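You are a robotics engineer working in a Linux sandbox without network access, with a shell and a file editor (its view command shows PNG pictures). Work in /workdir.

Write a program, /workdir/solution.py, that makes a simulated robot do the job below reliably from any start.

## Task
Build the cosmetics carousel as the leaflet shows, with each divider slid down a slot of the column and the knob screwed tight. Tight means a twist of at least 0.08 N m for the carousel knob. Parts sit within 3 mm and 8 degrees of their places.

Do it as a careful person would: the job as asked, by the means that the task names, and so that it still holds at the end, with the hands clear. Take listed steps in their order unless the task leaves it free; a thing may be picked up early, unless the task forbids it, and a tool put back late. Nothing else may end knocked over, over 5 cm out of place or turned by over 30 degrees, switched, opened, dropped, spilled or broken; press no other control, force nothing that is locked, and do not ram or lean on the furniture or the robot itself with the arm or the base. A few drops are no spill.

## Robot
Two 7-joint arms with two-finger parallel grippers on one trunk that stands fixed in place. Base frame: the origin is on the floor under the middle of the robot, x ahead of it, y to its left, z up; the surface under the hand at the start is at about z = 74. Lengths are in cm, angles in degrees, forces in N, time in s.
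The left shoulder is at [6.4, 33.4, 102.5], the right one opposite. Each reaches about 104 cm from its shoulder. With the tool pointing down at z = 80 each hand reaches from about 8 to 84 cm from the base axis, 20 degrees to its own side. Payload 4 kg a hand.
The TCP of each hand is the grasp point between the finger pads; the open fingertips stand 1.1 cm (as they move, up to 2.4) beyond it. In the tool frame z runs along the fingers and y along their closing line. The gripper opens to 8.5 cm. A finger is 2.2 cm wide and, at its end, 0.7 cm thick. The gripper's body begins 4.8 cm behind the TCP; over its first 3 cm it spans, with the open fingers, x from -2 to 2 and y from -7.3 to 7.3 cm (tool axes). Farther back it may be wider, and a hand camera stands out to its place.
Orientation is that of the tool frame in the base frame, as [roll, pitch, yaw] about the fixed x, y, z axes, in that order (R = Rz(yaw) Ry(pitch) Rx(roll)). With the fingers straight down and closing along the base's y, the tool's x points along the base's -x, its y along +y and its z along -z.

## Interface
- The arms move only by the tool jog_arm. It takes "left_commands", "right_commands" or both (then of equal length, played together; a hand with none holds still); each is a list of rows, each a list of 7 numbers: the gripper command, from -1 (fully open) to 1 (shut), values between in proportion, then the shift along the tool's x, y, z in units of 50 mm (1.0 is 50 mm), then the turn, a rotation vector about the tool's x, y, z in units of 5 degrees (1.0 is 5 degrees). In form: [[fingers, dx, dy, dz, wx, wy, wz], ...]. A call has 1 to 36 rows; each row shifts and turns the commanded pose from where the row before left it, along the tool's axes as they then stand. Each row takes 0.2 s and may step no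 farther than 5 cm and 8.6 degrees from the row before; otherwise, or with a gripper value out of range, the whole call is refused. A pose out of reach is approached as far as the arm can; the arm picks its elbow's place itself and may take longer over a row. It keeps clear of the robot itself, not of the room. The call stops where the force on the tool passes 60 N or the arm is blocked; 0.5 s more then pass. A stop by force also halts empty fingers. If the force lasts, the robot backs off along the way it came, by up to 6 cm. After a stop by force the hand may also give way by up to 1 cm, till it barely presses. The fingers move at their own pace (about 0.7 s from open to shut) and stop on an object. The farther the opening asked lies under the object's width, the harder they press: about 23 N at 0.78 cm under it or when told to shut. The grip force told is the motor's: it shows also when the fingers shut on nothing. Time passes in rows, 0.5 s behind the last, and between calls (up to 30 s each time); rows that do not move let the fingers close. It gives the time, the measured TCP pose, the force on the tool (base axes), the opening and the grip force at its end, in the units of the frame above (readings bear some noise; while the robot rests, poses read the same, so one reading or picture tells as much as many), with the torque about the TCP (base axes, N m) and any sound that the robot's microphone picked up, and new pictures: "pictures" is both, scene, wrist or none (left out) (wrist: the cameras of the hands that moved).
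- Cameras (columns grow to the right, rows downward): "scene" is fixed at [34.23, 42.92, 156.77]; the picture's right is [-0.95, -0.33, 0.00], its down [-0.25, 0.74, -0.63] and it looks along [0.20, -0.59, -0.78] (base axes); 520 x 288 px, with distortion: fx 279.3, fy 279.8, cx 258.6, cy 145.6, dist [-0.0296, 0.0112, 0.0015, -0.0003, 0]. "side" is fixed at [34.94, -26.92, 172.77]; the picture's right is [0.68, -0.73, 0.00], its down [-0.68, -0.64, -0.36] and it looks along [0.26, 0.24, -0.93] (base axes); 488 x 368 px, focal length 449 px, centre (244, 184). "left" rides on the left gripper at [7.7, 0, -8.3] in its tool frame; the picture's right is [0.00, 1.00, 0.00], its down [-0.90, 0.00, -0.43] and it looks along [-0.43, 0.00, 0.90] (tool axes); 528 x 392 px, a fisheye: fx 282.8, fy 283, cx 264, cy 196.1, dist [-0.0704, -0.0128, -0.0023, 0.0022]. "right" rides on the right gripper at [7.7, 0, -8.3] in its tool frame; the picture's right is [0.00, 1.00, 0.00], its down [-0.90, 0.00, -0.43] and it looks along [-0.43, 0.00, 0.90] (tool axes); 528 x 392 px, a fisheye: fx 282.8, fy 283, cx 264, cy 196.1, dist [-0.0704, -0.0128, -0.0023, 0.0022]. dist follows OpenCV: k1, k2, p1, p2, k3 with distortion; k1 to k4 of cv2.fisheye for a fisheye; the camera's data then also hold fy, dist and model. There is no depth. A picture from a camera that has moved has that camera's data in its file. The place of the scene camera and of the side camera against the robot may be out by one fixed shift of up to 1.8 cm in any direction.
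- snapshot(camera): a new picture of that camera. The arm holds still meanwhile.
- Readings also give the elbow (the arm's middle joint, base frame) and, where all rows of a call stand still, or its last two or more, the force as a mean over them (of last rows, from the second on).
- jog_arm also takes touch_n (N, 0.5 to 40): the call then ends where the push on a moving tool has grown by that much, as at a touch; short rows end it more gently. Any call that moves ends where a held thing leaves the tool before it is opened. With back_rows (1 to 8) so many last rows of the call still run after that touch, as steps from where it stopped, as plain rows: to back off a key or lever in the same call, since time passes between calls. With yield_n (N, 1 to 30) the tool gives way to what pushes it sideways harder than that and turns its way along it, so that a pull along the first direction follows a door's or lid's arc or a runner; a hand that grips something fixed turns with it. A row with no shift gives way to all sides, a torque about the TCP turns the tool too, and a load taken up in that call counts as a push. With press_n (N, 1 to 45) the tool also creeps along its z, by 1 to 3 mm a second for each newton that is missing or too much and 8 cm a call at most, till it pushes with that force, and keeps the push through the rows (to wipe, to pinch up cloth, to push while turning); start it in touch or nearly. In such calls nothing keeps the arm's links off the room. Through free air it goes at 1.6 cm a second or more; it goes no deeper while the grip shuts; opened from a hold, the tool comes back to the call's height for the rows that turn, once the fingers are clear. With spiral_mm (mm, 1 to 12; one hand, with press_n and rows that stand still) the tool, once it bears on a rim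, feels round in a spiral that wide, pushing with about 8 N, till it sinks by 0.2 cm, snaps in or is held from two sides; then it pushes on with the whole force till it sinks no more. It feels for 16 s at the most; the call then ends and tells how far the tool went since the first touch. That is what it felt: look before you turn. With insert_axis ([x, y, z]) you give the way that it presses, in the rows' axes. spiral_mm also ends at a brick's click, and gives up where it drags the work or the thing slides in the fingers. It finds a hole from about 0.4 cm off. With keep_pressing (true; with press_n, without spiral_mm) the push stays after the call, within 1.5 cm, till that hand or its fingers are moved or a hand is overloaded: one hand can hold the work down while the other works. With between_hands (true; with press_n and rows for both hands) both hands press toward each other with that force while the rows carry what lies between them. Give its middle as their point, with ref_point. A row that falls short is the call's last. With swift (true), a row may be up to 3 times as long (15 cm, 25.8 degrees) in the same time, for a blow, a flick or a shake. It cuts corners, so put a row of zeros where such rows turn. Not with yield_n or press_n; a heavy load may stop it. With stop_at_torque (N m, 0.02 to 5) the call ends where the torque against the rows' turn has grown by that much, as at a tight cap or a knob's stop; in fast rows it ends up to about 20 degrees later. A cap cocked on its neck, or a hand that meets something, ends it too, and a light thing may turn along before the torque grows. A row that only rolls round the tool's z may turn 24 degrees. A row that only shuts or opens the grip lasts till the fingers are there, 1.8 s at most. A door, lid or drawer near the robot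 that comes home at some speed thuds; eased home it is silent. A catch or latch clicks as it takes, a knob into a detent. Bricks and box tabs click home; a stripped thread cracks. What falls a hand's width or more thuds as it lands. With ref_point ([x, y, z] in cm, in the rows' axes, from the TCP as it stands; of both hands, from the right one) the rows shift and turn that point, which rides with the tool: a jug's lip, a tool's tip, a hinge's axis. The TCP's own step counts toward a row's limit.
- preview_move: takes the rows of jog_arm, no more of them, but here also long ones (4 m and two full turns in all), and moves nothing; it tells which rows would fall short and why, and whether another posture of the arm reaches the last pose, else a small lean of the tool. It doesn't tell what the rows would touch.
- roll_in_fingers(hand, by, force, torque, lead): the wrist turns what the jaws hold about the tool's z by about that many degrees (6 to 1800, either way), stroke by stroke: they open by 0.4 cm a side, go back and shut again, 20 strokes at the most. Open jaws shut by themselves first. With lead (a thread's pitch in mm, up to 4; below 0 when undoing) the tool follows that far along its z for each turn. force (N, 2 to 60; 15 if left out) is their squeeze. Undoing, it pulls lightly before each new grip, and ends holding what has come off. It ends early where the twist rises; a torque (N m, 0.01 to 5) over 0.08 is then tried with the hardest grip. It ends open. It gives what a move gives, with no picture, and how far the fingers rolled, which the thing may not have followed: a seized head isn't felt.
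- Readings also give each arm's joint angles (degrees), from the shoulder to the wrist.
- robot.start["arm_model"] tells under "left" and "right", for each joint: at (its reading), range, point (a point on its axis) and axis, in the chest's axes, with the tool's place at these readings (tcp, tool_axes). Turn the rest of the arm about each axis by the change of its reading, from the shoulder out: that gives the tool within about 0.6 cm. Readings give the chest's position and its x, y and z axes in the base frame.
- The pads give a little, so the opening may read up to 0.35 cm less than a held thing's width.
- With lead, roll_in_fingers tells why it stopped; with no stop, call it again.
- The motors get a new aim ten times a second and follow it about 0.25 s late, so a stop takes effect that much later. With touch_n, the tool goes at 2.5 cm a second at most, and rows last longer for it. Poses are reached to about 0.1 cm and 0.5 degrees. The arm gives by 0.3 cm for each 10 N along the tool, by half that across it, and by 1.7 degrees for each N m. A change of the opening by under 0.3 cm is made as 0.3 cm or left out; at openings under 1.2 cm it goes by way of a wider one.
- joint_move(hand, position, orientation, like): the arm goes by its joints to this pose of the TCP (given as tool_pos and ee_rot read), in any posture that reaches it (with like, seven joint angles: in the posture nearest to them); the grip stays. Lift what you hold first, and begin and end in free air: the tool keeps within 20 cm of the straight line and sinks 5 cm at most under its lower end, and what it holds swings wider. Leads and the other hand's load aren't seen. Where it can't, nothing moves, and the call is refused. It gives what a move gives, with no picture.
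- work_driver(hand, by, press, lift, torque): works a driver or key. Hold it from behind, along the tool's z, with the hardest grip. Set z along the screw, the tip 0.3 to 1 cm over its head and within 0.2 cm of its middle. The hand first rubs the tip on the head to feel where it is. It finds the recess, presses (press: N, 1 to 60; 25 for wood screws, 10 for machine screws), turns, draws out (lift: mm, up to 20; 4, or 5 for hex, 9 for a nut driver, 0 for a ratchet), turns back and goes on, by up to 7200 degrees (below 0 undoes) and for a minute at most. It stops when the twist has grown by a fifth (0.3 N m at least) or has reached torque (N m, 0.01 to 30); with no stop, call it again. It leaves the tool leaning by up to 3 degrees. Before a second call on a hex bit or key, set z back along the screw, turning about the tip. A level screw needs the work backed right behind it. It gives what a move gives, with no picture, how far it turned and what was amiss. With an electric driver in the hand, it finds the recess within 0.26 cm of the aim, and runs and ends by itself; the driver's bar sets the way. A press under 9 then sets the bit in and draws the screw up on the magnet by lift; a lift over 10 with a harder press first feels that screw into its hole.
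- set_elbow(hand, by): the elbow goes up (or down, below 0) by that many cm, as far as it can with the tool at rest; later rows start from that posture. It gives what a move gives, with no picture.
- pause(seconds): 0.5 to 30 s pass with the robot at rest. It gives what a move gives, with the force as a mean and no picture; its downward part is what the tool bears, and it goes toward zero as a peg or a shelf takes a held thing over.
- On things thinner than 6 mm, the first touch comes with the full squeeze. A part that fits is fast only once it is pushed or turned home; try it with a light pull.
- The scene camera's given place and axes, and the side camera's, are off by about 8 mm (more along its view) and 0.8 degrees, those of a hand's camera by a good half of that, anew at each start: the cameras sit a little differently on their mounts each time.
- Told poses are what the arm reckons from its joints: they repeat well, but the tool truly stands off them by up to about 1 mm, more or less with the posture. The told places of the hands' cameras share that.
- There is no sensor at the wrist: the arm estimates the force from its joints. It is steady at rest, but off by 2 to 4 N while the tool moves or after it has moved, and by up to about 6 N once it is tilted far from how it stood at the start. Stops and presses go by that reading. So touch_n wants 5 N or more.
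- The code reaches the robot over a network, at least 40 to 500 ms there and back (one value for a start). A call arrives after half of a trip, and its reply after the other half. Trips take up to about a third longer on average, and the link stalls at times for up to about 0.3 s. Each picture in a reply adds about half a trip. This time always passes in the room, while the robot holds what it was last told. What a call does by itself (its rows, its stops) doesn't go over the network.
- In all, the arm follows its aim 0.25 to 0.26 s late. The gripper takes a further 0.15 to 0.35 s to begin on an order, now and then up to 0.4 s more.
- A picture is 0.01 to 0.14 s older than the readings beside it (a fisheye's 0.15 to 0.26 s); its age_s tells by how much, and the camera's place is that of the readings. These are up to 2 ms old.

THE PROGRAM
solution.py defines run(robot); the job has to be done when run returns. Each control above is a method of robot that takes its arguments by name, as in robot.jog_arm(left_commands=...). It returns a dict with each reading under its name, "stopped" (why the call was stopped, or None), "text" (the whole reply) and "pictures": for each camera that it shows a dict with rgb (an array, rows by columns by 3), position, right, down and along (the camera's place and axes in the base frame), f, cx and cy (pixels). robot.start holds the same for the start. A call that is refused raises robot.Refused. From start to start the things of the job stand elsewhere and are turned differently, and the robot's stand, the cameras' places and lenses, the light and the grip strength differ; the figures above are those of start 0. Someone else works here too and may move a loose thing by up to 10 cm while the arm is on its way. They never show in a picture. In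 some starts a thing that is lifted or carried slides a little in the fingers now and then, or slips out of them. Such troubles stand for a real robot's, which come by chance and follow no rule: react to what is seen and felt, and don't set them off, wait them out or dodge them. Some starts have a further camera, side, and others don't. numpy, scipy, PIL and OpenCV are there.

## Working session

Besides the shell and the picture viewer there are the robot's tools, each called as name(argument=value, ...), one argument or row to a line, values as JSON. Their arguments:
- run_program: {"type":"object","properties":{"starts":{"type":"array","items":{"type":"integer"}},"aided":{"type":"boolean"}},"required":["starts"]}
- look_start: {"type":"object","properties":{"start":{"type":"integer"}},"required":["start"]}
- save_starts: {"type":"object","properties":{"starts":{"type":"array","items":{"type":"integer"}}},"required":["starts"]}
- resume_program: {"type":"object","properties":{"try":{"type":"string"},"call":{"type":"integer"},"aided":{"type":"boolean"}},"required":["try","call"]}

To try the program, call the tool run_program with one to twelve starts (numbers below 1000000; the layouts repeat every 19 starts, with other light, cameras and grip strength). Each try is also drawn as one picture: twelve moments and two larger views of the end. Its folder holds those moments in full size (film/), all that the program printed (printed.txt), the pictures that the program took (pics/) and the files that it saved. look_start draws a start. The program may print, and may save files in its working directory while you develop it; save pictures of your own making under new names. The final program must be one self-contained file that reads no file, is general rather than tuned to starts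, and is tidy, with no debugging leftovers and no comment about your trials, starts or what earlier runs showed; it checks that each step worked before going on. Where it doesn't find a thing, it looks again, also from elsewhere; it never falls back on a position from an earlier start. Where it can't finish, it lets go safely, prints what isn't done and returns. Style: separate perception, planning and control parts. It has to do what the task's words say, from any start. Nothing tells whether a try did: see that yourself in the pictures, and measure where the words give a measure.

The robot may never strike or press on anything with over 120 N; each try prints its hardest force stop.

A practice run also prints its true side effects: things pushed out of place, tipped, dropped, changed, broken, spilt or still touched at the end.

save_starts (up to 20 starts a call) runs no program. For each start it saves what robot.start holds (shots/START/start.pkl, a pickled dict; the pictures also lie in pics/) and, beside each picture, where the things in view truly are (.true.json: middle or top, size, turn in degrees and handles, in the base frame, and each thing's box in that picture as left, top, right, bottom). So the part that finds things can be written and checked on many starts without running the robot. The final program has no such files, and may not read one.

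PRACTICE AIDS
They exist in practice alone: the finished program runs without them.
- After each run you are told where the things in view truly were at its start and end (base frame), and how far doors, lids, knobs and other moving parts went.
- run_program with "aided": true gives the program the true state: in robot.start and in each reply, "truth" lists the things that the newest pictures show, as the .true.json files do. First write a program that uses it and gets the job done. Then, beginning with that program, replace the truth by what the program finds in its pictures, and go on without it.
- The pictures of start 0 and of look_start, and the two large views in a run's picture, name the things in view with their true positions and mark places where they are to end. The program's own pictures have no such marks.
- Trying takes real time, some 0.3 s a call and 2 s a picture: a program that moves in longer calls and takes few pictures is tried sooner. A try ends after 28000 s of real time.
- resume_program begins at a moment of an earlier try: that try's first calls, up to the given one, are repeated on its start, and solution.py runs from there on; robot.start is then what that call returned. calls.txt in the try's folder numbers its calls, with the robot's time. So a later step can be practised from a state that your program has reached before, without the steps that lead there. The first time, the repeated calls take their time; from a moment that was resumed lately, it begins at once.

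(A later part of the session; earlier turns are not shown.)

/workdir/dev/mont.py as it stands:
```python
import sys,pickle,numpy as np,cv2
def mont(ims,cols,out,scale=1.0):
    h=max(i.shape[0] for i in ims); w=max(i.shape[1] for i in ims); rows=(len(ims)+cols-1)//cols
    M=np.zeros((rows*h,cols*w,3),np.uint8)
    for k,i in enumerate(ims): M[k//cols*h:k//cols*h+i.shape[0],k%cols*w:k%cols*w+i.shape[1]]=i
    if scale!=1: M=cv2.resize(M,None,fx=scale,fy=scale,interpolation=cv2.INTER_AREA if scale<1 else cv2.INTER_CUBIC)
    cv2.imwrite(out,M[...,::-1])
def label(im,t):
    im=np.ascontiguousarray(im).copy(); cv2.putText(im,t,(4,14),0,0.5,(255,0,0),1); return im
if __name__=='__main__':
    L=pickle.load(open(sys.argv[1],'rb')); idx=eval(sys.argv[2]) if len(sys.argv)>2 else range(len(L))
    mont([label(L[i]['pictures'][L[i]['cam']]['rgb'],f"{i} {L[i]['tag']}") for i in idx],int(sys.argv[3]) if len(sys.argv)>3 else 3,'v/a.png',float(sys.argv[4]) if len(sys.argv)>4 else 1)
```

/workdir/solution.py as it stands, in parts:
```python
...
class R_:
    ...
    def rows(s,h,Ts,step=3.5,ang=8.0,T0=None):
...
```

View /workdir/v/a.png

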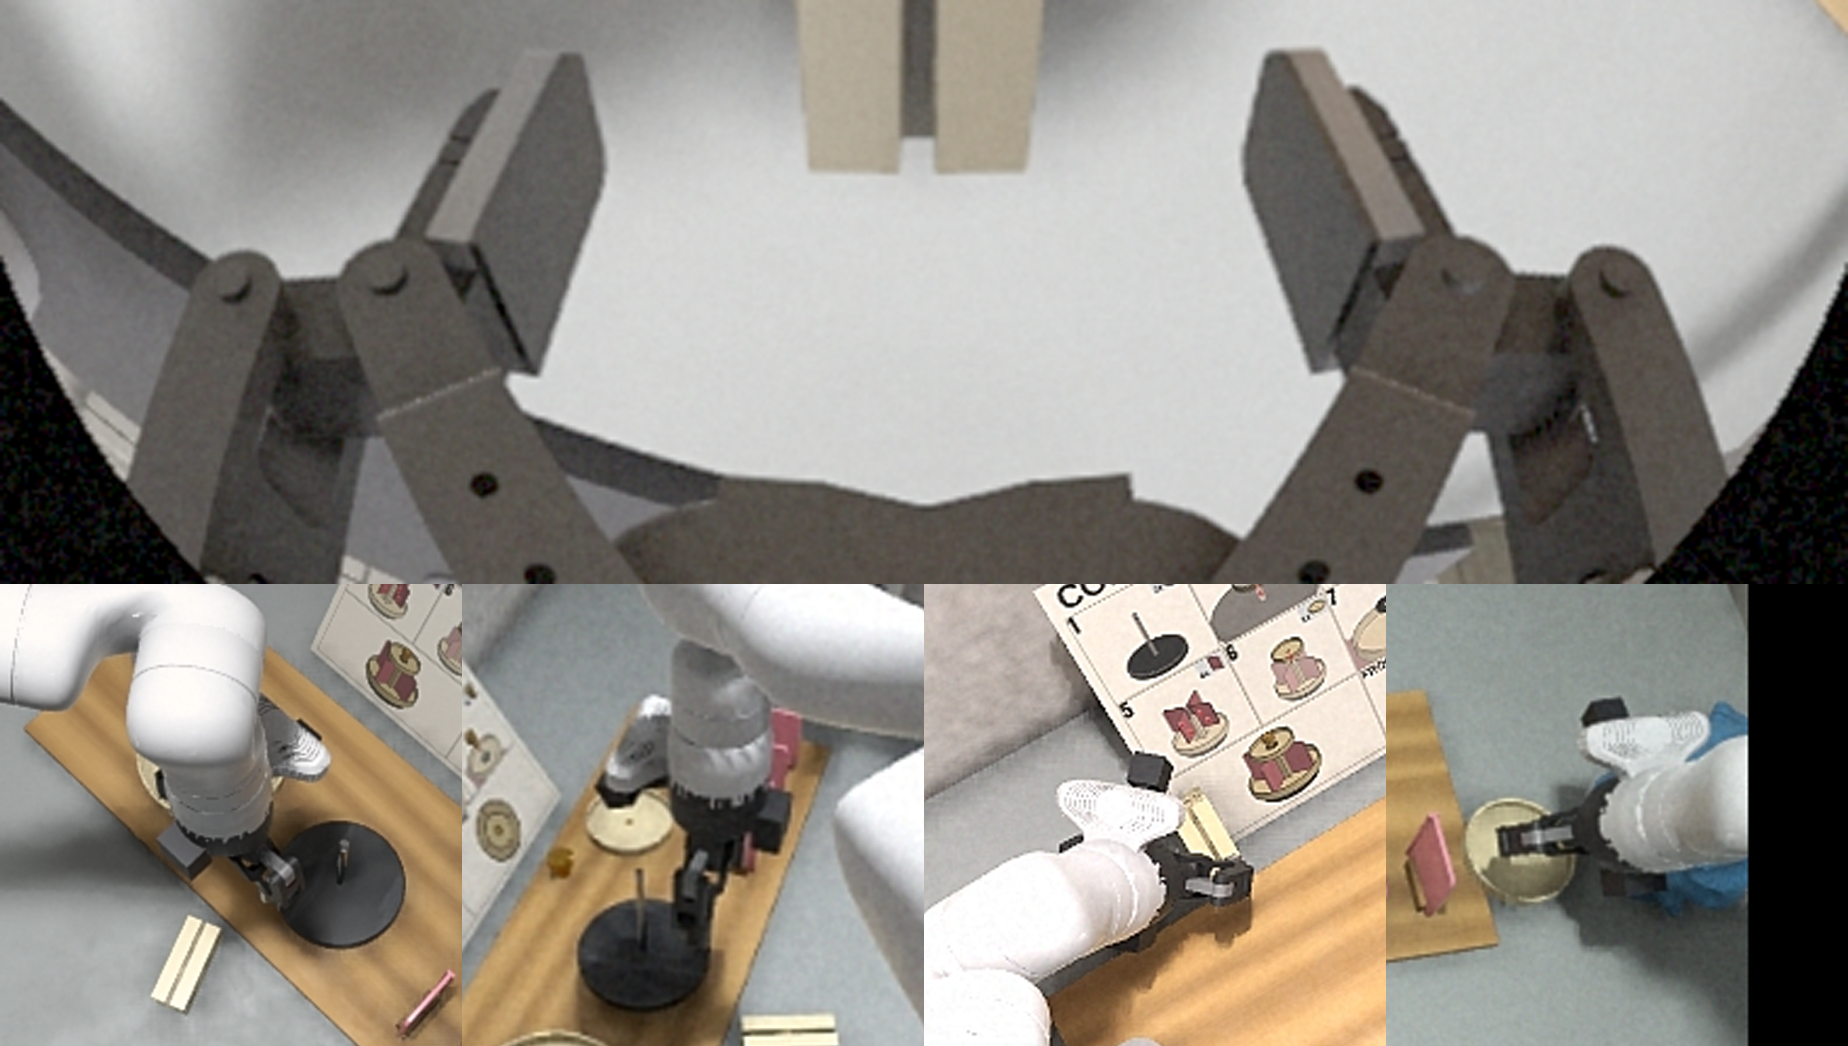

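```bash
cd /workdir; cat > dev/base2.py <<'E'
import numpy as np, pickle, time, cv2
from scipy.spatial.transform import Rotation as Rot
def pose(p,R):
    T=np.eye(4);T[:3,:3]=R;T[:3,3]=p;return T
def rd_pose(r,h): return pose(r[h+'_tool_pos'],Rot.from_euler('xyz',r[h+'_ee_rot'],degrees=True).as_matrix())
FL=np.diag([1.,-1,-1])
def facing(az,lean=0,roll=0): return Rot.from_euler('ZYX',[az,-lean,roll],degrees=True).as_matrix()@FL
def wrap(a): return (a+180)%360-180
LOG=open('out.txt','w')
def P(*a): print(*a,file=LOG,flush=True)
class B:
    def __init__(s,robot):
        s.robot=robot; s.r=robot.start; s.g={'left':-1.,'right':-1.}; s.log=[]; s.t0=time.time()
        s.cmd={h:rd_pose(s.r,h) for h in s.g}
    def T(s,h): return rd_pose(s.r,h)
    def jog(s,h,rows,**k):
        for i in range(0,len(rows),36):
            s.r=s.robot.jog_arm(**{h+'_commands':[[float(x) for x in r] for r in rows[i:i+36]]},**k)
            if s.r['stopped']: P('STOP',s.r['stopped']);break
        return s.r
    def move(s,h,*Ts,step=4.8,ang=8.0,**k):
        T=s.T(h); sh=np.array([6,33 if h=='left' else -33]); arm=lambda T:np.degrees(np.arctan2(*((T[:3,3]-31*T[:3,2])[:2]-sh)[::-1]))
        eul=lambda T:Rot.from_matrix(T[:3,:3]@FL).as_euler('ZYX',degrees=True)
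        e=eul(T); g=arm(T)-s.r[h+'_joint angles'][6]; e[0]=g+wrap(e[0]-g); rows=[]; p=T[:3,3]
        for Tn in Ts:
            en=eul(Tn); en[0]=e[0]+wrap(en[0]-e[0]) if abs(wrap(en[0]-e[0]))<15 else arm(Tn)+wrap(en[0]-arm(Tn))
            n=max(1,int(np.ceil(max(np.linalg.norm(Tn[:3,3]-p)/step,np.linalg.norm(en-e)/ang))))
            for i in range(1,n+1):
                N=pose(p+(Tn[:3,3]-p)*i/n,Rot.from_euler('ZYX',e+(en-e)*i/n,degrees=True).as_matrix()@FL); D=np.linalg.inv(T)@N
                rows.append([s.g[h],*(D[:3,3]/5),*(Rot.from_matrix(D[:3,:3]).as_rotvec(degrees=True)/5)]); T=N
            e=en;p=Tn[:3,3]
        s.jog(h,rows,**k); T=s.T(h)
        P('%.1f'%s.r['t'],h[0],len(rows),Ts[-1][:3,3].round(2),'err',(T[:3,3]-Ts[-1][:3,3]).round(2),Rot.from_matrix(T[:3,:3]@Ts[-1][:3,:3].T).as_rotvec(degrees=True).round(1),'F',s.r[h+'_force'],'w',s.r[h+'_grip_width'],np.round(s.r[h+'_joint angles']).astype(int))
        return s.r
    def setw(s,h,w): s.g[h]=float(np.clip(1-2*w/8.5,-1,1))
    def grip(s,h,w):
        s.setw(h,w); s.jog(h,[[s.g[h],0,0,0,0,0,0]]); P('%.1f'%s.r['t'],'grip',w,s.r[h+'_grip_width'],s.r[h+'_grip_force'],s.r[h+'_force'])
    def snap(s,h,tag=''):
        r=dict(s.robot.snapshot(camera=h)); r['tag']=tag; r['cam']=h; r['state']={k:v for k,v in s.r.items() if k!='pictures'}; s.log.append(r)
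        pickle.dump(s.log,open('log.pkl','wb')); P('snap',len(s.log)-1,tag,round(time.time()-s.t0)); return r
def things(r,name): return [t for t in r['truth'] if name in t['name']]
def up(T,d): T=T.copy();T[2,3]+=d;return T
def at(T,z): T=T.copy();T[2,3]=z;return T
E
cat > dev/e3.py <<'E'
def run(robot):
    b=B(robot); st=robot.start
    def c(n):
        t=things(st,n); return np.array(t[0]['centre']) if t else None
    foot=c('foot'); col=c('column'); kn=c('knob'); F=lambda z:np.array([foot[0],foot[1],z])
    def tell(n): P(n,[(t['centre'],t['yaw'],t['tilt']) for t in things(b.log[-1],n)])
    def job(h,name,Rg,g,p,w,R2,zbot,drop,close=0,wopen=None,side=0):
        # g: part centre in tool frame
        g=np.array(g,float); T=pose(p-Rg@g,Rg); b.setw(h,w)
        b.move(h,at(b.T(h),max(97,b.T(h)[2,3])),at(T,97),up(T,5)); b.snap(h,name+' pre')
        b.move(h,T,step=2); b.grip(h,close); b.snap(h,name+' grip')
        if 'div' in name: return T
        H=pose(F(89.5+zbot)-R2@g,R2)
        b.move(h,up(T,2),at(T,max(H[2,3],92)+1),step=3); b.move(h,up(H,0.5)); b.snap(h,name+' above'); b.move(h,H)
        b.move(h,up(H,-3),step=0.5,touch_n=7); b.snap(h,name+' in')
        if not b.r['stopped'] and drop>3: b.move(h,up(H,-drop),step=0.5,touch_n=7)
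        b.snap(h,name+' down'); return H
    def leave(h,w,name,back=False):
        b.grip(h,w); T=b.T(h)
        if back: T=T.copy(); T[:3,3]-=3*T[:3,2]
        b.move(h,T,at(T,96)); b.snap(h,name+' left'); tell(name)
    def column():
        y=things(st,'column')[0]['yaw']
        job('left','column',facing(wrap(y*4)/4,0),[0,0,4.5],col,6,facing(0,0),4.5,15); leave('left',5,'column')
        b.move('left',pose([45,30,100],facing(0)))
    def divider(i,az):
        d=np.array([t['centre'] for t in things(st,'divider')]); d=d[np.argsort(-d[:,1])][i]; h='right'
        T=job(h,'divider',facing(0),[-0.5,0,4.45],d,3,None,0,0)
        b.move(h,up(T,3),at(T,96),step=3); r=b.snap('side','s'); t=things(b.log[-1],'column') or things(b.log[-2],'column')
        ct=[t for L in b.log for t in things(L,'column')][-1]; P(ct); top=ct['foot_top_z'][1]; R=facing(az+wrap(ct['yaw']*4)/4)
        H=pose(np.array([*ct['centre'][:2],top+0.6+8.9])-R@np.array([0.95+2.9,0,0]),R)
        b.move(h,at(H,97),H); b.snap(h,'div above'); b.move(h,H)
        b.move(h,up(H,-2),step=0.4,touch_n=7); b.snap(h,'div in')
        if b.r['stopped']:
            b.jog(h,[[b.g[h],0,0,0,0,0,0]]*3,press_n=8,spiral_mm=3); P(b.r['text'][-400:])
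        b.move(h,up(b.T(h),-9),step=0.5,touch_n=7); b.snap(h,'div down'); leave(h,2,'divider')
    def washer():
        job('right','washer',facing(0),[0,0,1.75],c('washer'),4.5,facing(0),0.2,3); leave('right',3.6,'washer')
    def knob():
        h='right'; job(h,'knob',facing(0),[0,0,1.5],kn,5,facing(0),1.5,3)
        for i in range(3):
            b.r=robot.roll_in_fingers(hand=h,by=720,force=15,torque=0.15,lead=1.25); P({k:v for k,v in b.r.items() if k not in('text','truth') and not k.startswith('left')}); b.snap(h,'rolled'); tell('knob')
            if b.r['stopped']: break
        leave(h,6,'knob')
    key=tuple(np.round(kn[:2]).astype(int)) if kn is not None else None
    if key==(78,-27):
        job('left','bearing',facing(-150,-30),[0.4,0,1.35],c('bearing'),7,facing(-180+20,-30),0.45,15); leave('left',6.5,'bearing',True)
        job('left','large',facing(-90),[0,-8.25,1.6],c('large'),3,facing(-90-30),1.1,15); leave('left',2,'large')
        column(); divider(0,0)
    elif key==(53,-46):
        knob()
    elif key==(49,-4):
        column(); divider(0,0); divider(1,90)
    elif key==(54,-42):
        washer()
        job('right','small',facing(-90),[0,-5.0,1.85],c('small'),3,facing(-90),0.75,3); leave('right',2,'small')
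    else:
        h='left'; b.move(h,pose([55,15,100],facing(0)))
        for i in range(3): b.r=robot.pause(seconds=0.5); P('pause',b.r['t'],b.r['left_tool_pos'],b.r['left_ee_rot'])
        for d in [0,0.03,0.03,0.03,-0.03,-0.03,-0.03,0.1,-0.1,0.5,-0.5,0]:
            b.jog(h,[[-1,d/5,-d/5,0,0,0,0]]); r=b.snap(h,'step'); P('step',d,b.r['t'],b.r['left_tool_pos'],b.r['left_ee_rot'],r['pictures'][h]['position'])
        b.move('right',pose([52,-17,108],facing(90,62)))
        for az in (0,-90,-160):
            b.move(h,pose([52,12,100],facing(az))); b.snap('right','hand%d'%az)
            if az==-90: b.grip(h,0); b.snap('right','shut'); b.setw(h,8.5)
E
cat dev/base2.py dev/e3.py > solution.py
```

```text
(no output)
```

run_program(
  starts=[3,7,4,15,13],
  aided=true,
)

```text
start 3: the program ran to its end; ended at 85 s after 67 calls; force stops 0; side effects: none; picture: runs/004_start3/film.png
truly, at the start (base frame, cm): thrust bearing middle [64.5, 34.5, 75.9], turned 90.0 degrees; large carousel dish middle [60.5, 20.5, 76.0], turned 90.0 degrees; slotted column middle [72.4, 29.1, 79.4], turned -15.0 degrees; pink divider middle [54.6, -15.0, 79.3], turned -180.0 degrees; pink divider middle [54.6, -21.0, 79.3], turned -180.0 degrees; pink divider middle [54.6, -27.0, 79.3], turned -180.0 degrees; pink divider middle [54.6, -33.0, 79.3], turned -180.0 degrees; small carousel dish middle [71.2, -15.3, 75.6], turned 74.0 degrees; carousel washer middle [66.5, -27.5, 75.9], turned 90.0 degrees; carousel knob middle [77.6, -26.9, 75.5], turned -119.0 degrees; carousel foot middle [59.0, 0.0, 81.9], turned 90.0 degrees; carousel parts board middle [61.5, 0.0, 75.3], turned -90.0 degrees
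truly, at the end (base frame, cm): large carousel dish middle [59.1, 0.0, 78.5], turned 60.0 degrees; slotted column middle [59.1, 0.0, 82.3], turned 0.0 degrees; pink divider middle [54.6, -15.0, 79.3], turned -180.0 degrees; pink divider middle [54.6, -21.0, 79.3], turned -180.0 degrees; pink divider middle [54.6, -27.0, 79.3], turned -180.0 degrees; pink divider middle [54.6, -33.0, 79.3], turned -180.0 degrees; small carousel dish middle [71.2, -15.3, 75.6], turned 74.0 degrees; carousel washer middle [66.5, -27.5, 75.9], turned 90.0 degrees; carousel knob middle [77.6, -26.9, 75.5], turned -119.0 degrees; carousel foot middle [59.0, 0.0, 81.9], turned 90.0 degrees; carousel parts board middle [61.5, 0.0, 75.3], turned -90.0 degrees

start 7: the program ran to its end; ended at 16 s after 18 calls; force stops 0; side effects: none; picture: runs/004_start7/film.png
truly, at the start (base frame, cm): thrust bearing middle [64.5, 34.5, 75.9], turned 90.0 degrees; large carousel dish middle [53.9, 19.1, 76.0], turned -70.0 degrees; slotted column middle [41.6, 42.2, 75.8], turned 148.0 degrees; pink divider middle [54.6, -15.0, 79.3], turned -180.0 degrees; pink divider middle [54.6, -21.0, 79.3], turned -180.0 degrees; pink divider middle [54.6, -27.0, 79.3], turned -180.0 degrees; pink divider middle [54.6, -33.0, 79.3], turned -180.0 degrees; small carousel dish middle [65.9, -17.2, 75.6], turned -168.0 degrees; carousel washer middle [66.5, -27.5, 75.9], turned 90.0 degrees; carousel knob middle [52.7, -45.6, 75.5], turned -27.0 degrees; carousel foot middle [59.0, 0.0, 81.9], turned 90.0 degrees; carousel parts board middle [61.5, 0.0, 75.3], turned -90.0 degrees
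truly, at the end (base frame, cm): thrust bearing middle [64.5, 34.5, 75.9], turned 90.0 degrees; large carousel dish middle [53.9, 19.1, 76.0], turned -70.0 degrees; slotted column middle [41.6, 42.2, 75.8], turned 148.0 degrees; pink divider middle [54.6, -15.0, 79.3], turned -180.0 degrees; pink divider middle [54.6, -21.0, 79.3], turned -180.0 degrees; pink divider middle [54.6, -27.0, 79.3], turned -180.0 degrees; pink divider middle [54.6, -33.0, 79.3], turned -180.0 degrees; small carousel dish middle [65.9, -17.2, 75.6], turned -168.0 degrees; carousel washer middle [66.5, -27.5, 75.9], turned 90.0 degrees; carousel knob middle [52.7, -45.6, 75.5], turned -27.0 degrees; carousel foot middle [59.0, 0.0, 81.9], turned 90.0 degrees; carousel parts board middle [61.5, 0.0, 75.3], turned -90.0 degrees; blue t-shirt middle [58.3, -60.5, 77.2], its own corners (two of the hem, then the upper outer ends) [[50.4, -61.0, 74.1], [57.6, -60.2, 74.1], [63.3, -70.4, 74.1], [52.8, -52.9, 74.1]], the middle of its top edge [66.7, -62.8, 74.5], 21% lying open

start 4: the program ran to its end; ended at 72 s after 53 calls; force stops 0; side effects: none; picture: runs/004_start4/film.png
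truly, at the start (base frame, cm): thrust bearing middle [64.5, 39.5, 75.9], turned 90.0 degrees; large carousel dish middle [55.6, 23.9, 76.0], turned -89.0 degrees; slotted column middle [49.5, 40.6, 79.4], turned 146.0 degrees; pink divider middle [54.6, -10.0, 79.3], turned -180.0 degrees; pink divider middle [54.6, -16.0, 79.3], turned -180.0 degrees; pink divider middle [54.6, -22.0, 79.3], turned -180.0 degrees; pink divider middle [54.6, -28.0, 79.3], turned -180.0 degrees; small carousel dish middle [71.5, -11.2, 75.6], turned 168.0 degrees; carousel washer middle [66.5, -22.5, 75.9], turned 90.0 degrees; carousel knob middle [48.7, -3.7, 76.4], turned 154.0 degrees; carousel foot middle [59.0, 5.0, 81.9], turned 90.0 degrees; carousel parts board middle [61.5, 5.0, 75.3], turned -90.0 degrees
truly, at the end (base frame, cm): thrust bearing middle [64.5, 39.5, 75.9], turned 90.0 degrees; large carousel dish middle [55.6, 23.9, 76.0], turned -89.0 degrees; slotted column middle [59.0, 5.0, 81.0], turned -180.0 degrees; pink divider middle [54.6, -10.0, 79.3], turned -180.0 degrees; pink divider middle [54.6, -16.0, 79.3], turned -180.0 degrees; pink divider middle [54.6, -22.0, 79.3], turned -180.0 degrees; pink divider middle [54.6, -28.0, 79.3], turned -180.0 degrees; small carousel dish middle [71.5, -11.2, 75.6], turned 168.0 degrees; carousel washer middle [66.5, -22.5, 75.9], turned 90.0 degrees; carousel knob middle [48.7, -3.7, 76.4], turned 154.0 degrees; carousel foot middle [59.0, 5.0, 81.9], turned 90.0 degrees; carousel parts board middle [61.5, 5.0, 75.3], turned -90.0 degrees

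start 15: the program ran to its end; ended at 36 s after 32 calls; force stops 0; side effects: none; picture: runs/004_start15/film.png
truly, at the start (base frame, cm): thrust bearing middle [64.5, 39.5, 75.9], turned 90.0 degrees; large carousel dish middle [45.2, 26.5, 75.8], turned 159.0 degrees; slotted column middle [53.3, 49.4, 78.5], turned 122.0 degrees; pink divider middle [54.6, -10.0, 79.3], turned -180.0 degrees; pink divider middle [54.6, -16.0, 79.3], turned -180.0 degrees; pink divider middle [54.6, -22.0, 79.3], turned -180.0 degrees; pink divider middle [54.6, -28.0, 79.3], turned -180.0 degrees; small carousel dish middle [68.5, -32.1, 75.6], turned 166.0 degrees; carousel washer middle [66.5, -22.5, 75.9], turned 90.0 degrees; carousel knob middle [53.6, -41.5, 75.5], turned -111.0 degrees; carousel foot middle [59.0, 5.0, 81.9], turned 90.0 degrees; carousel parts board middle [61.5, 5.0, 75.3], turned -90.0 degrees
truly, at the end (base frame, cm): thrust bearing middle [64.5, 39.5, 75.9], turned 90.0 degrees; large carousel dish middle [45.2, 26.5, 75.8], turned 159.0 degrees; slotted column middle [53.3, 49.4, 78.5], turned 122.0 degrees; pink divider middle [54.6, -10.0, 79.3], turned -180.0 degrees; pink divider middle [54.6, -16.0, 79.3], turned -180.0 degrees; pink divider middle [54.6, -22.0, 79.3], turned -180.0 degrees; pink divider middle [54.6, -28.0, 79.3], turned -180.0 degrees; small carousel dish middle [68.5, -32.1, 75.6], turned 166.0 degrees; carousel washer middle [66.5, -22.5, 75.9], turned 90.0 degrees; carousel knob middle [53.6, -41.5, 75.5], turned -111.0 degrees; carousel foot middle [59.0, 5.0, 81.9], turned 90.0 degrees; carousel parts board middle [61.5, 5.0, 75.3], turned -90.0 degrees; carousel leaflet middle [88.9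, 2.4, 87.3], turned -88.0 degrees

start 13: the program ran to its end; ended at 30 s after 37 calls; force stops 0; side effects: none; picture: runs/004_start13/film.png
truly, at the start (base frame, cm): thrust bearing middle [64.5, 34.5, 75.9], turned 90.0 degrees; large carousel dish middle [57.5, 21.4, 76.0], turned -3.0 degrees; slotted column middle [74.0, 11.0, 79.4], turned 127.0 degrees; pink divider middle [54.6, -15.0, 79.3], turned -180.0 degrees; pink divider middle [54.6, -21.0, 79.3], turned -180.0 degrees; pink divider middle [54.6, -27.0, 79.3], turned -180.0 degrees; pink divider middle [54.6, -33.0, 79.3], turned -180.0 degrees; small carousel dish middle [56.4, -42.9, 75.3], turned 1.0 degrees; carousel washer middle [66.5, -27.5, 75.9], turned 90.0 degrees; carousel knob middle [76.7, -11.2, 75.3], turned -99.0 degrees; carousel foot middle [59.0, 0.0, 81.9], turned 90.0 degrees; carousel parts board middle [61.5, 0.0, 75.3], turned -90.0 degrees; blue t-shirt middle [58.3, -60.5, 77.2], its own corners (two of the hem, then the upper outer ends) [[50.4, -61.0, 74.1], [57.6, -60.2, 74.1], [63.3, -70.4, 74.1], [52.8, -52.9, 74.1]], the middle of its top edge [66.7, -62.8, 74.5], 21% lying open; carousel leaflet middle [89.1, 1.4, 87.3], turned -90.0 degrees
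truly, at the end (base frame, cm): thrust bearing middle [64.5, 34.5, 75.9], turned 90.0 degrees; large carousel dish middle [57.5, 21.4, 76.0], turned -3.0 degrees; slotted column middle [74.0, 11.0, 79.4], turned 127.0 degrees; pink divider middle [54.6, -15.0, 79.3], turned -180.0 degrees; pink divider middle [54.6, -21.0, 79.3], turned -180.0 degrees; pink divider middle [54.6, -27.0, 79.3], turned -180.0 degrees; pink divider middle [54.6, -33.0, 79.3], turned -180.0 degrees; small carousel dish middle [56.4, -42.9, 75.3], turned 1.0 degrees; carousel washer middle [66.5, -27.5, 75.9], turned 90.0 degrees; carousel knob middle [76.7, -11.2, 75.3], turned -99.0 degrees; carousel foot middle [59.0, 0.0, 81.9], turned 90.0 degrees; carousel parts board middle [61.5, 0.0, 75.3], turned -90.0 degrees; carousel leaflet middle [89.1, 1.4, 87.3], turned -90.0 degrees
```

```bash
cd /workdir; for s in 13 7; do echo "== $s"; grep -v "^snap [0-9]* step" runs/004_start$s/out.txt | cut -c1-900; done
```

```text
== 13
5.2 l 23 [ 55.  15. 100.] err [-0.01 -0.1  -0.1 ] [-0.1 -0.3  0.3] F [-0.9, -1.0, -0.7] w 8.53 [ 11  32 -15  73   8  76 -27]
pause 6.3 [54.99, 14.93, 99.9] [179.9, -0.3, 0.1]
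pause 7.3 [54.99, 14.93, 99.9] [179.9, -0.3, 0.1]
pause 8.4 [54.99, 14.93, 99.9] [179.9, -0.3, 0.1]
step 0 9.2 [54.99, 14.93, 99.9] [179.9, -0.3, 0.1] [ 62.68  14.99 108.28]
step 0.03 10.2 [54.99, 14.93, 99.9] [179.9, -0.3, 0.1] [ 62.68  14.99 108.28]
step 0.03 11.1 [55.11, 15.05, 99.9] [179.9, -0.3, 0.1] [ 62.77  15.1  108.28]
step 0.03 12.0 [55.1, 15.04, 99.9] [179.9, -0.3, 0.1] [ 62.77  15.1  108.29]
step -0.03 12.9 [55.1, 15.04, 99.9] [179.9, -0.3, 0.1] [ 62.77  15.1  108.29]
step -0.03 13.8 [55.1, 15.04, 99.9] [179.9, -0.3, 0.1] [ 62.77  15.1  108.29]
step -0.03 14.8 [55.01, 14.91, 99.9] [179.9, -0.3, 0.1] [ 62.69  14.96 108.27]
step 0.1 15.7 [55.1, 15.06, 99.91] [179.9, -0.3, 0.1] [ 62.77  15.09 108.28]
step -0.1 16.6 [54.99, 14.91, 99.89] [179.9, -0.3, 0.1] [ 62.67  14.95 108.27]
step 0.5 17.5 [55.53, 15.44, 99.96] [179.9, -0.2, 0.1] [ 63.22  15.48 108.3 ]
step -0.5 18.4 [55.02, 14.98, 99.89] [179.9, -0.3, 0.1] [ 62.72  15.01 108.27]
step 0 19.4 [55.03, 15.0, 99.9] [179.9, -0.3, 0.1] [ 62.73  15.03 108.27]
21.9 r 35 [ 52. -17. 108.] err [-3.82 -7.64 -5.1 ] [-16.1 -62.1 139.1] F [-0.7, 0.3, 0.5] w 8.53 [-19  58 -98  78  59 117 176]
22.7 l 1 [ 52.  12. 100.] err [-0.05  0.03 -0.04] [0.2 0.3 0.1] F [0.4, -0.4, 0.9] w 8.53 [ 15  30 -16  76   8  75 -31]
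snap 12 hand0 118
25.8 l 12 [ 52.  12. 100.] err [0.06 0.02 0.02] [-0.3 -0.1  0.1] F [1.8, -0.7, 0.3] w 8.53 [  4  33 -36  76  19  77  50]
snap 13 hand-90 132
27.7 grip 0 0.0 25.4 [0.3, -0.1, 0.6]
snap 14 shut 141
30.2 l 9 [ 52.  12. 100.] err [ 0.   -0.04  0.04] [ 0.  -0.1  0.1] F [1.1, -0.5, -0.5] w 8.53 [ -4  39 -54  75  31  81 112]
snap 15 hand-160 152
== 7
2.9 r 28 [ 52.7 -45.6  82. ] err [-2.33 14.99 18.87] [ 2.000e-01  1.000e-01 -1.206e+02] F [-0.1, -0.9, 3.0] w 5.04 [ -33   71 -118   87   70  117  175]
snap 0 knob pre 13
3.9 r 16 [ 52.7 -45.6  77. ] err [-2.42 15.08 23.75] [   0.    -0.  -120.1] F [0.7, -0.8, 1.6] w 5.04 [ -33   71 -118   87   70  117  176]
5.3 grip 0 0.0 34.0 [0.7, -0.6, 1.7]
snap 1 knob grip 26
6.2 r 21 [ 52.7 -45.6  93.5] err [-2.4  15.07  7.15] [   0.    -0.  -120.1] F [0.9, -1.0, 1.5] w 0.0 [ -33   71 -118   87   70  117  176]
7.0 r 16 [59.  0. 93.] err [ -8.77 -30.34   7.63] [   0.3   -0.5 -119.6] F [1.3, -0.1, 2.0] w 0.0 [ -32   71 -118   88   70  117  176]
snap 2 knob above 35
8.0 r 15 [59.   0.  92.5] err [ -8.83 -30.23   8.01] [   0.8   -0.2 -119.1] F [1.5, 0.4, 0.8] w 0.0 [ -33   71 -118   88   70  117  176]
10.4 r 67 [59.   0.  89.5] err [ -9.04 -28.87  10.37] [   1.5   -0.3 -116.3] F [1.3, -1.5, 1.8] w 0.0 [ -31   73 -119   90   71  117  176]
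snap 3 knob in 51
snap 4 knob down 53
{'stopped': 'the jaws are shut, and hold nothing', 't': 12.8, 'right_tool_pos': [49.95, -28.87, 99.87], 'right_ee_rot': [-179.1, 0.9, -116.3], 'right_force': [1.2, -1.7, 1.9], 'right_mean force': [1.17, -1.59, 2.03], 'right_torque': [0.18, 0.1, 0.07], 'right_grip_width': 0.0, 'right_grip_force': 34.2, 'right_joint angles': [-30.9, 72.6, -119.3, 90.0, 71.3, 117.1, 175.6], 'right_elbow': [39.6, -54.81, 115.61], 'chest position': [0.0, -0.0, 102.47], 'chest axes': [[1.0, 0.0, 0.0], [0.0, 1.0, 0.0], [0.0, 0.0, 1.0]], 'fingers rolled': 0.0, 'strokes': 0, 'pictures': {}}
snap 5 rolled 64
knob [([52.7, -45.6, 75.5], -27.0, 0)]
14.5 grip 6 6.04 0.0 [1.3, -1.6, 2.1]
15.5 r 2 [ 49.95 -28.87  96.  ] err [-0.05 -0.04  0.06] [-0.3  0.1 -0. ] F [-1.3, -0.8, 2.9] w 6.04 [ -33   74 -114   94   72  111  175]
snap 6 knob left 77
knob [([52.7, -45.6, 75.5], -27.0, 0)]
```

```bash
cd /workdir; grep -v "^snap" runs/004_start3/out.txt | cut -c1-170 | head -48; sed -i "s/g=arm(T)-s.r\[h+'_joint angles'\]\[6\]/g=arm(T)-(1 if h=='left' else -1)*s.r[h+'_joint angles'][6]/" dev/base2.py; python3 - <<'E'
s=open('dev/e3.py').read()
a=s.index("        for i in range(3): b.r=robot.pause"); e=s.index("        b.move('right',pose([52,-17,108]")
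s=s[:a]+s[e:]
s=s.replace("""        job('left','bearing',facing(-150,-30),[0.4,0,1.35],c('bearing'),7,facing(-180+20,-30),0.45,15); leave('left',6.5,'bearing',True)
        job('left','large',facing(-90),[0,-8.25,1.6],c('large'),3,facing(-90-30),1.1,15); leave('left',2,'large')
        column(); divider(0,0)""","""        column(); divider(0,0); divider(1,90)""")
s=s.replace("""    elif key==(49,-4):
        column(); divider(0,0); divider(1,90)""","""    elif key==(49,-4):
        column(); divider(0,-90)""")
open('dev/e3.py','w').write(s)
E
cat dev/base2.py dev/e3.py > solution.py; python3 dev/mont.py runs/004_start3/log.pkl "[1,2,4,7,8,10,13,14,16]" 3 0.95
```

```text
3.2 l 11 [64.22 34.34 82.27] err [ 0.01 -0.01  0.09] [ 0.  -0.1 -0. ] F [3.1, 0.2, 0.9] w 7.04 [ 10  40   3 105  56  19  91]
4.4 l 3 [64.22 34.34 77.27] err [ 0.02 -0.09 -0.11] [-0.  -0.  -0.1] F [-0.4, -1.1, 3.6] w 7.04 [ 17  46  13 106  62  10  81]
6.2 grip 0 5.0 41.9 [0.0, -0.6, 3.6]
8.1 l 6 [64.22 34.34 93.  ] err [-0.04 -0.07 -0.03] [-0.   0.1 -0.1] F [0.5, 0.1, 0.6] w 5.0 [  1  30 -10  99  43  35 109]
10.9 l 8 [58.69 -0.11 91.82] err [ 0.18  0.04 -0.03] [0.2 0.1 0.3] F [0.6, -1.3, 0.2] w 5.0 [ 37  41 -14  80  46  56  88]
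12.5 l 1 [58.69 -0.11 91.32] err [ 0.04 -0.06  0.09] [ 0.   0.  -0.2] F [0.2, -0.3, -1.7] w 5.0 [ 37  42 -14  80  46  56  88]
14.5 l 7 [58.69 -0.11 88.32] err [-0.01 -0.01 -0.07] [ 0.1  0.  -0.2] F [-0.2, -0.9, 1.4] w 5.0 [ 38  44 -12  82  48  52  84]
STOP stopped in row 21 (left hand): the force on the tool changed by as much as was asked; the commanded pose now lies on the row's line, as far along as the tool got
19.3 l 24 [58.69 -0.11 76.32] err [-0.01 -0.09  2.83] [-0.4 -0.2  0.3] F [-1.1, 0.8, 2.0] w 5.0 [41 51 -8 86 54 42 74]
20.7 grip 6.5 6.57 0.1 [0.0, 0.7, 2.3]
22.8 l 4 [57.26 -0.7  96.  ] err [ 0.02  0.13 -0.12] [0. 0. 0.] F [-0.3, -1.1, 3.0] w 6.57 [ 38  38 -15  79  44  60  89]
bearing [([59.0, 0.0, 76.9], 80.0, 0)]
27.2 l 15 [52.25 20.5  82.6 ] err [ 0.01 -0.08  0.16] [-0.  -0.1 -0.2] F [-0.4, -1.1, -0.3] w 3.04 [  8  38 -10  97   9  46  67]
28.4 l 3 [52.25 20.5  77.6 ] err [-0.05 -0.06  0.03] [0.1 0.2 0.3] F [0.9, -0.8, 1.7] w 3.04 [ 9 44 -9 99 10 39 66]
30.5 grip 0 0.28 38.1 [1.5, -0.2, 5.5]
32.5 l 6 [52.25 20.5  93.2 ] err [ 0.   -0.01 -0.17] [ 0.   0.4 -0.2] F [0.0, -1.8, 0.9] w 0.28 [  8  30 -11  89   6  62  70]
34.6 l 4 [51.86  4.12 92.7 ] err [0.1  0.04 0.14] [ 0.1 -0.5  0.1] F [-1.1, -2.2, 0.1] w 0.28 [ 22  38 -19  76  13  67  78]
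35.4 l 1 [51.86  4.12 92.2 ] err [-0.04  0.03 -0.02] [-0.1  0.2  0.1] F [-0.4, -2.0, 0.1] w 0.28 [ 21  39 -19  76  13  67  78]
37.1 l 6 [51.86  4.12 89.2 ] err [-0.02 -0.01 -0.07] [-0.1  0.3  0.1] F [1.9, -3.3, 0.2] w 0.28 [ 22  41 -19  79  14  63  78]
STOP stopped in row 20 (left hand): the force on the tool changed by as much as was asked; the commanded pose now lies on the row's line, as far along as the tool got
41.8 l 24 [51.86  4.12 77.2 ] err [-0.03 -0.06  2.92] [-0.2 -0.4  0.1] F [-0.2, 0.1, 0.5] w 0.28 [ 23  47 -16  85  15  50  76]
44.0 grip 2 2.0 0.1 [0.4, -2.2, 2.5]
45.5 l 5 [51.85  4.05 96.  ] err [-0.09 -0.09 -0.03] [-0.1 -0.   0. ] F [0.9, -0.8, -0.1] w 2.0 [ 22  37 -19  73  12  72  79]
large [([59.1, 0.0, 78.5], 60.0, 0)]
49.6 l 17 [72.4 29.1 88.9] err [ 0.15 -0.01  0.24] [-0.   0.  -0.1] F [1.8, -1.7, 3.1] w 6.01 [ 5 58  5 41 -4 81 14]
50.8 l 3 [72.4 29.1 83.9] err [-0.02  0.02 -0.03] [-0.  -0.1 -0.2] F [1.0, -0.5, 1.2] w 6.01 [ 5 60  4 47 -4 74 14]
52.6 grip 0 3.6 42.4 [1.5, 0.4, 0.3]
54.6 l 6 [72.4 29.1 99.5] err [-0.1   0.03 -0.02] [ 0.2  0.  -0.2] F [0.8, -0.7, -0.7] w 3.6 [  4  57   5  23  -4 100  13]
56.6 l 7 [59.  0. 99.] err [ 0.23 -0.02  0.12] [-0.3 -0.2  0.3] F [2.1, -0.1, -1.1] w 3.6 [ 35  47   9  44  -6  88 -29]
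57.4 l 1 [59.   0.  98.5] err [-0.03 -0.06 -0.02] [0.2 0.2 0.2] F [0.2, -0.9, 1.8] w 3.6 [ 35  48   9  45  -6  88 -29]
59.1 l 6 [59.   0.  95.5] err [-0.01 -0.02  0.03] [ 0.1 -0.2 -0.3] F [0.3, -2.0, 1.9] w 3.6 [ 35  48   8  50  -6  82 -28]
STOP stopped in row 21 (left hand): the force on the tool changed by as much as was asked; the commanded pose now lies on the row's line, as far along as the tool got
64.0 l 25 [59.   0.  83.5] err [0.03 0.   3.18] [ 0.1 -0.  -0.1] F [0.0, -1.4, 0.9] w 3.6 [ 35  52   8  59  -6  70 -28]
65.2 grip 5 5.04 0.1 [0.5, -1.4, 0.8]
66.3 l 3 [59.03  0.   96.  ] err [0.05 0.05 0.02] [-0.  -0.1 -0. ] F [-0.2, -2.2, -1.8] w 5.04 [ 35  48   8  49  -6  83 -29]
column [([59.1, 0.0, 82.3], 0.0, 0)]
68.4 l 7 [ 45.  30. 100.] err [-0.19  0.09 -0.12] [-0.5 -0.1 -0. ] F [1.5, -3.9, 0.2] w 5.04 [ 12  14  11 100  -3  66   0]
72.2 r 26 [ 55.1  -15.    88.75] err [-8.07 -2.85 14.3 ] [ 1.000e-01 -2.000e-01 -1.038e+02] F [-0.7, 0.4, 0.7] w 3.0 [ -16   68 -118   86   67  118  176]
73.0 r 13 [ 55.1  -15.    83.75] err [-8.17 -2.82 19.2 ] [ 1.000e-01 -2.000e-01 -1.038e+02] F [0.0, 0.1, 0.9] w 3.0 [ -16   68 -118   86   67  117  175]
74.3 grip 0 0.0 32.5 [-0.5, 0.5, 0.5]
75.2 r 17 [ 55.1 -15.   96. ] err [-8.19 -2.83  6.87] [   0.6    0.2 -103.3] F [-0.4, 0.9, 0.5] w 0.0 [ -16   68 -118   86   67  117  176]
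{'name': 'slotted column', 'centre': [59.1, 0.0, 82.3], 'size': [3.6, 3.6, 9.0], 'yaw': 0.0, 'tilt': 0, 'foot_top_z': [77.8, 86.8]}
76.0 r 14 [55.25  0.   96.3 ] err [ -8.41 -17.69   6.49] [   0.9   -0.2 -103. ] F [-0.6, 0.5, -0.7] w 0.0 [ -16   68 -118   87   67  117  176]
76.8 r 13 [55.25  0.   96.3 ] err [ -8.47 -17.56   6.39] [   0.7   -0.2 -102.4] F [-0.5, 0.9, -0.9] w 0.0 [ -16   68 -119   87   68  118  176]
78.3 r 54 [55.25  0.   94.3 ] err [ -8.56 -17.44   8.29] [   0.9   -0.2 -102. ] F [-0.1, 0.1, -0.2] w 0.0 [ -16   69 -119   87   68  117  176]
82.6 r 18 [ 46.69 -17.44  93.59] err [ 0.02  0.11 -0.11] [0. 0. 0.] F [0.2, 0.3, 0.7] w 0.0 [ -19   73 -109   97   71  106  174]
83.8 grip 2 2.0 0.0 [-0.2, 0.6, 0.4]
84.8 r 2 [ 46.69 -17.33  96.  ] err [0.03 0.01 0.08] [0.  0.  0.1] F [0.0, 0.6, -0.8] w 2.0 [ -19   71 -111   95   69  108  175]
```

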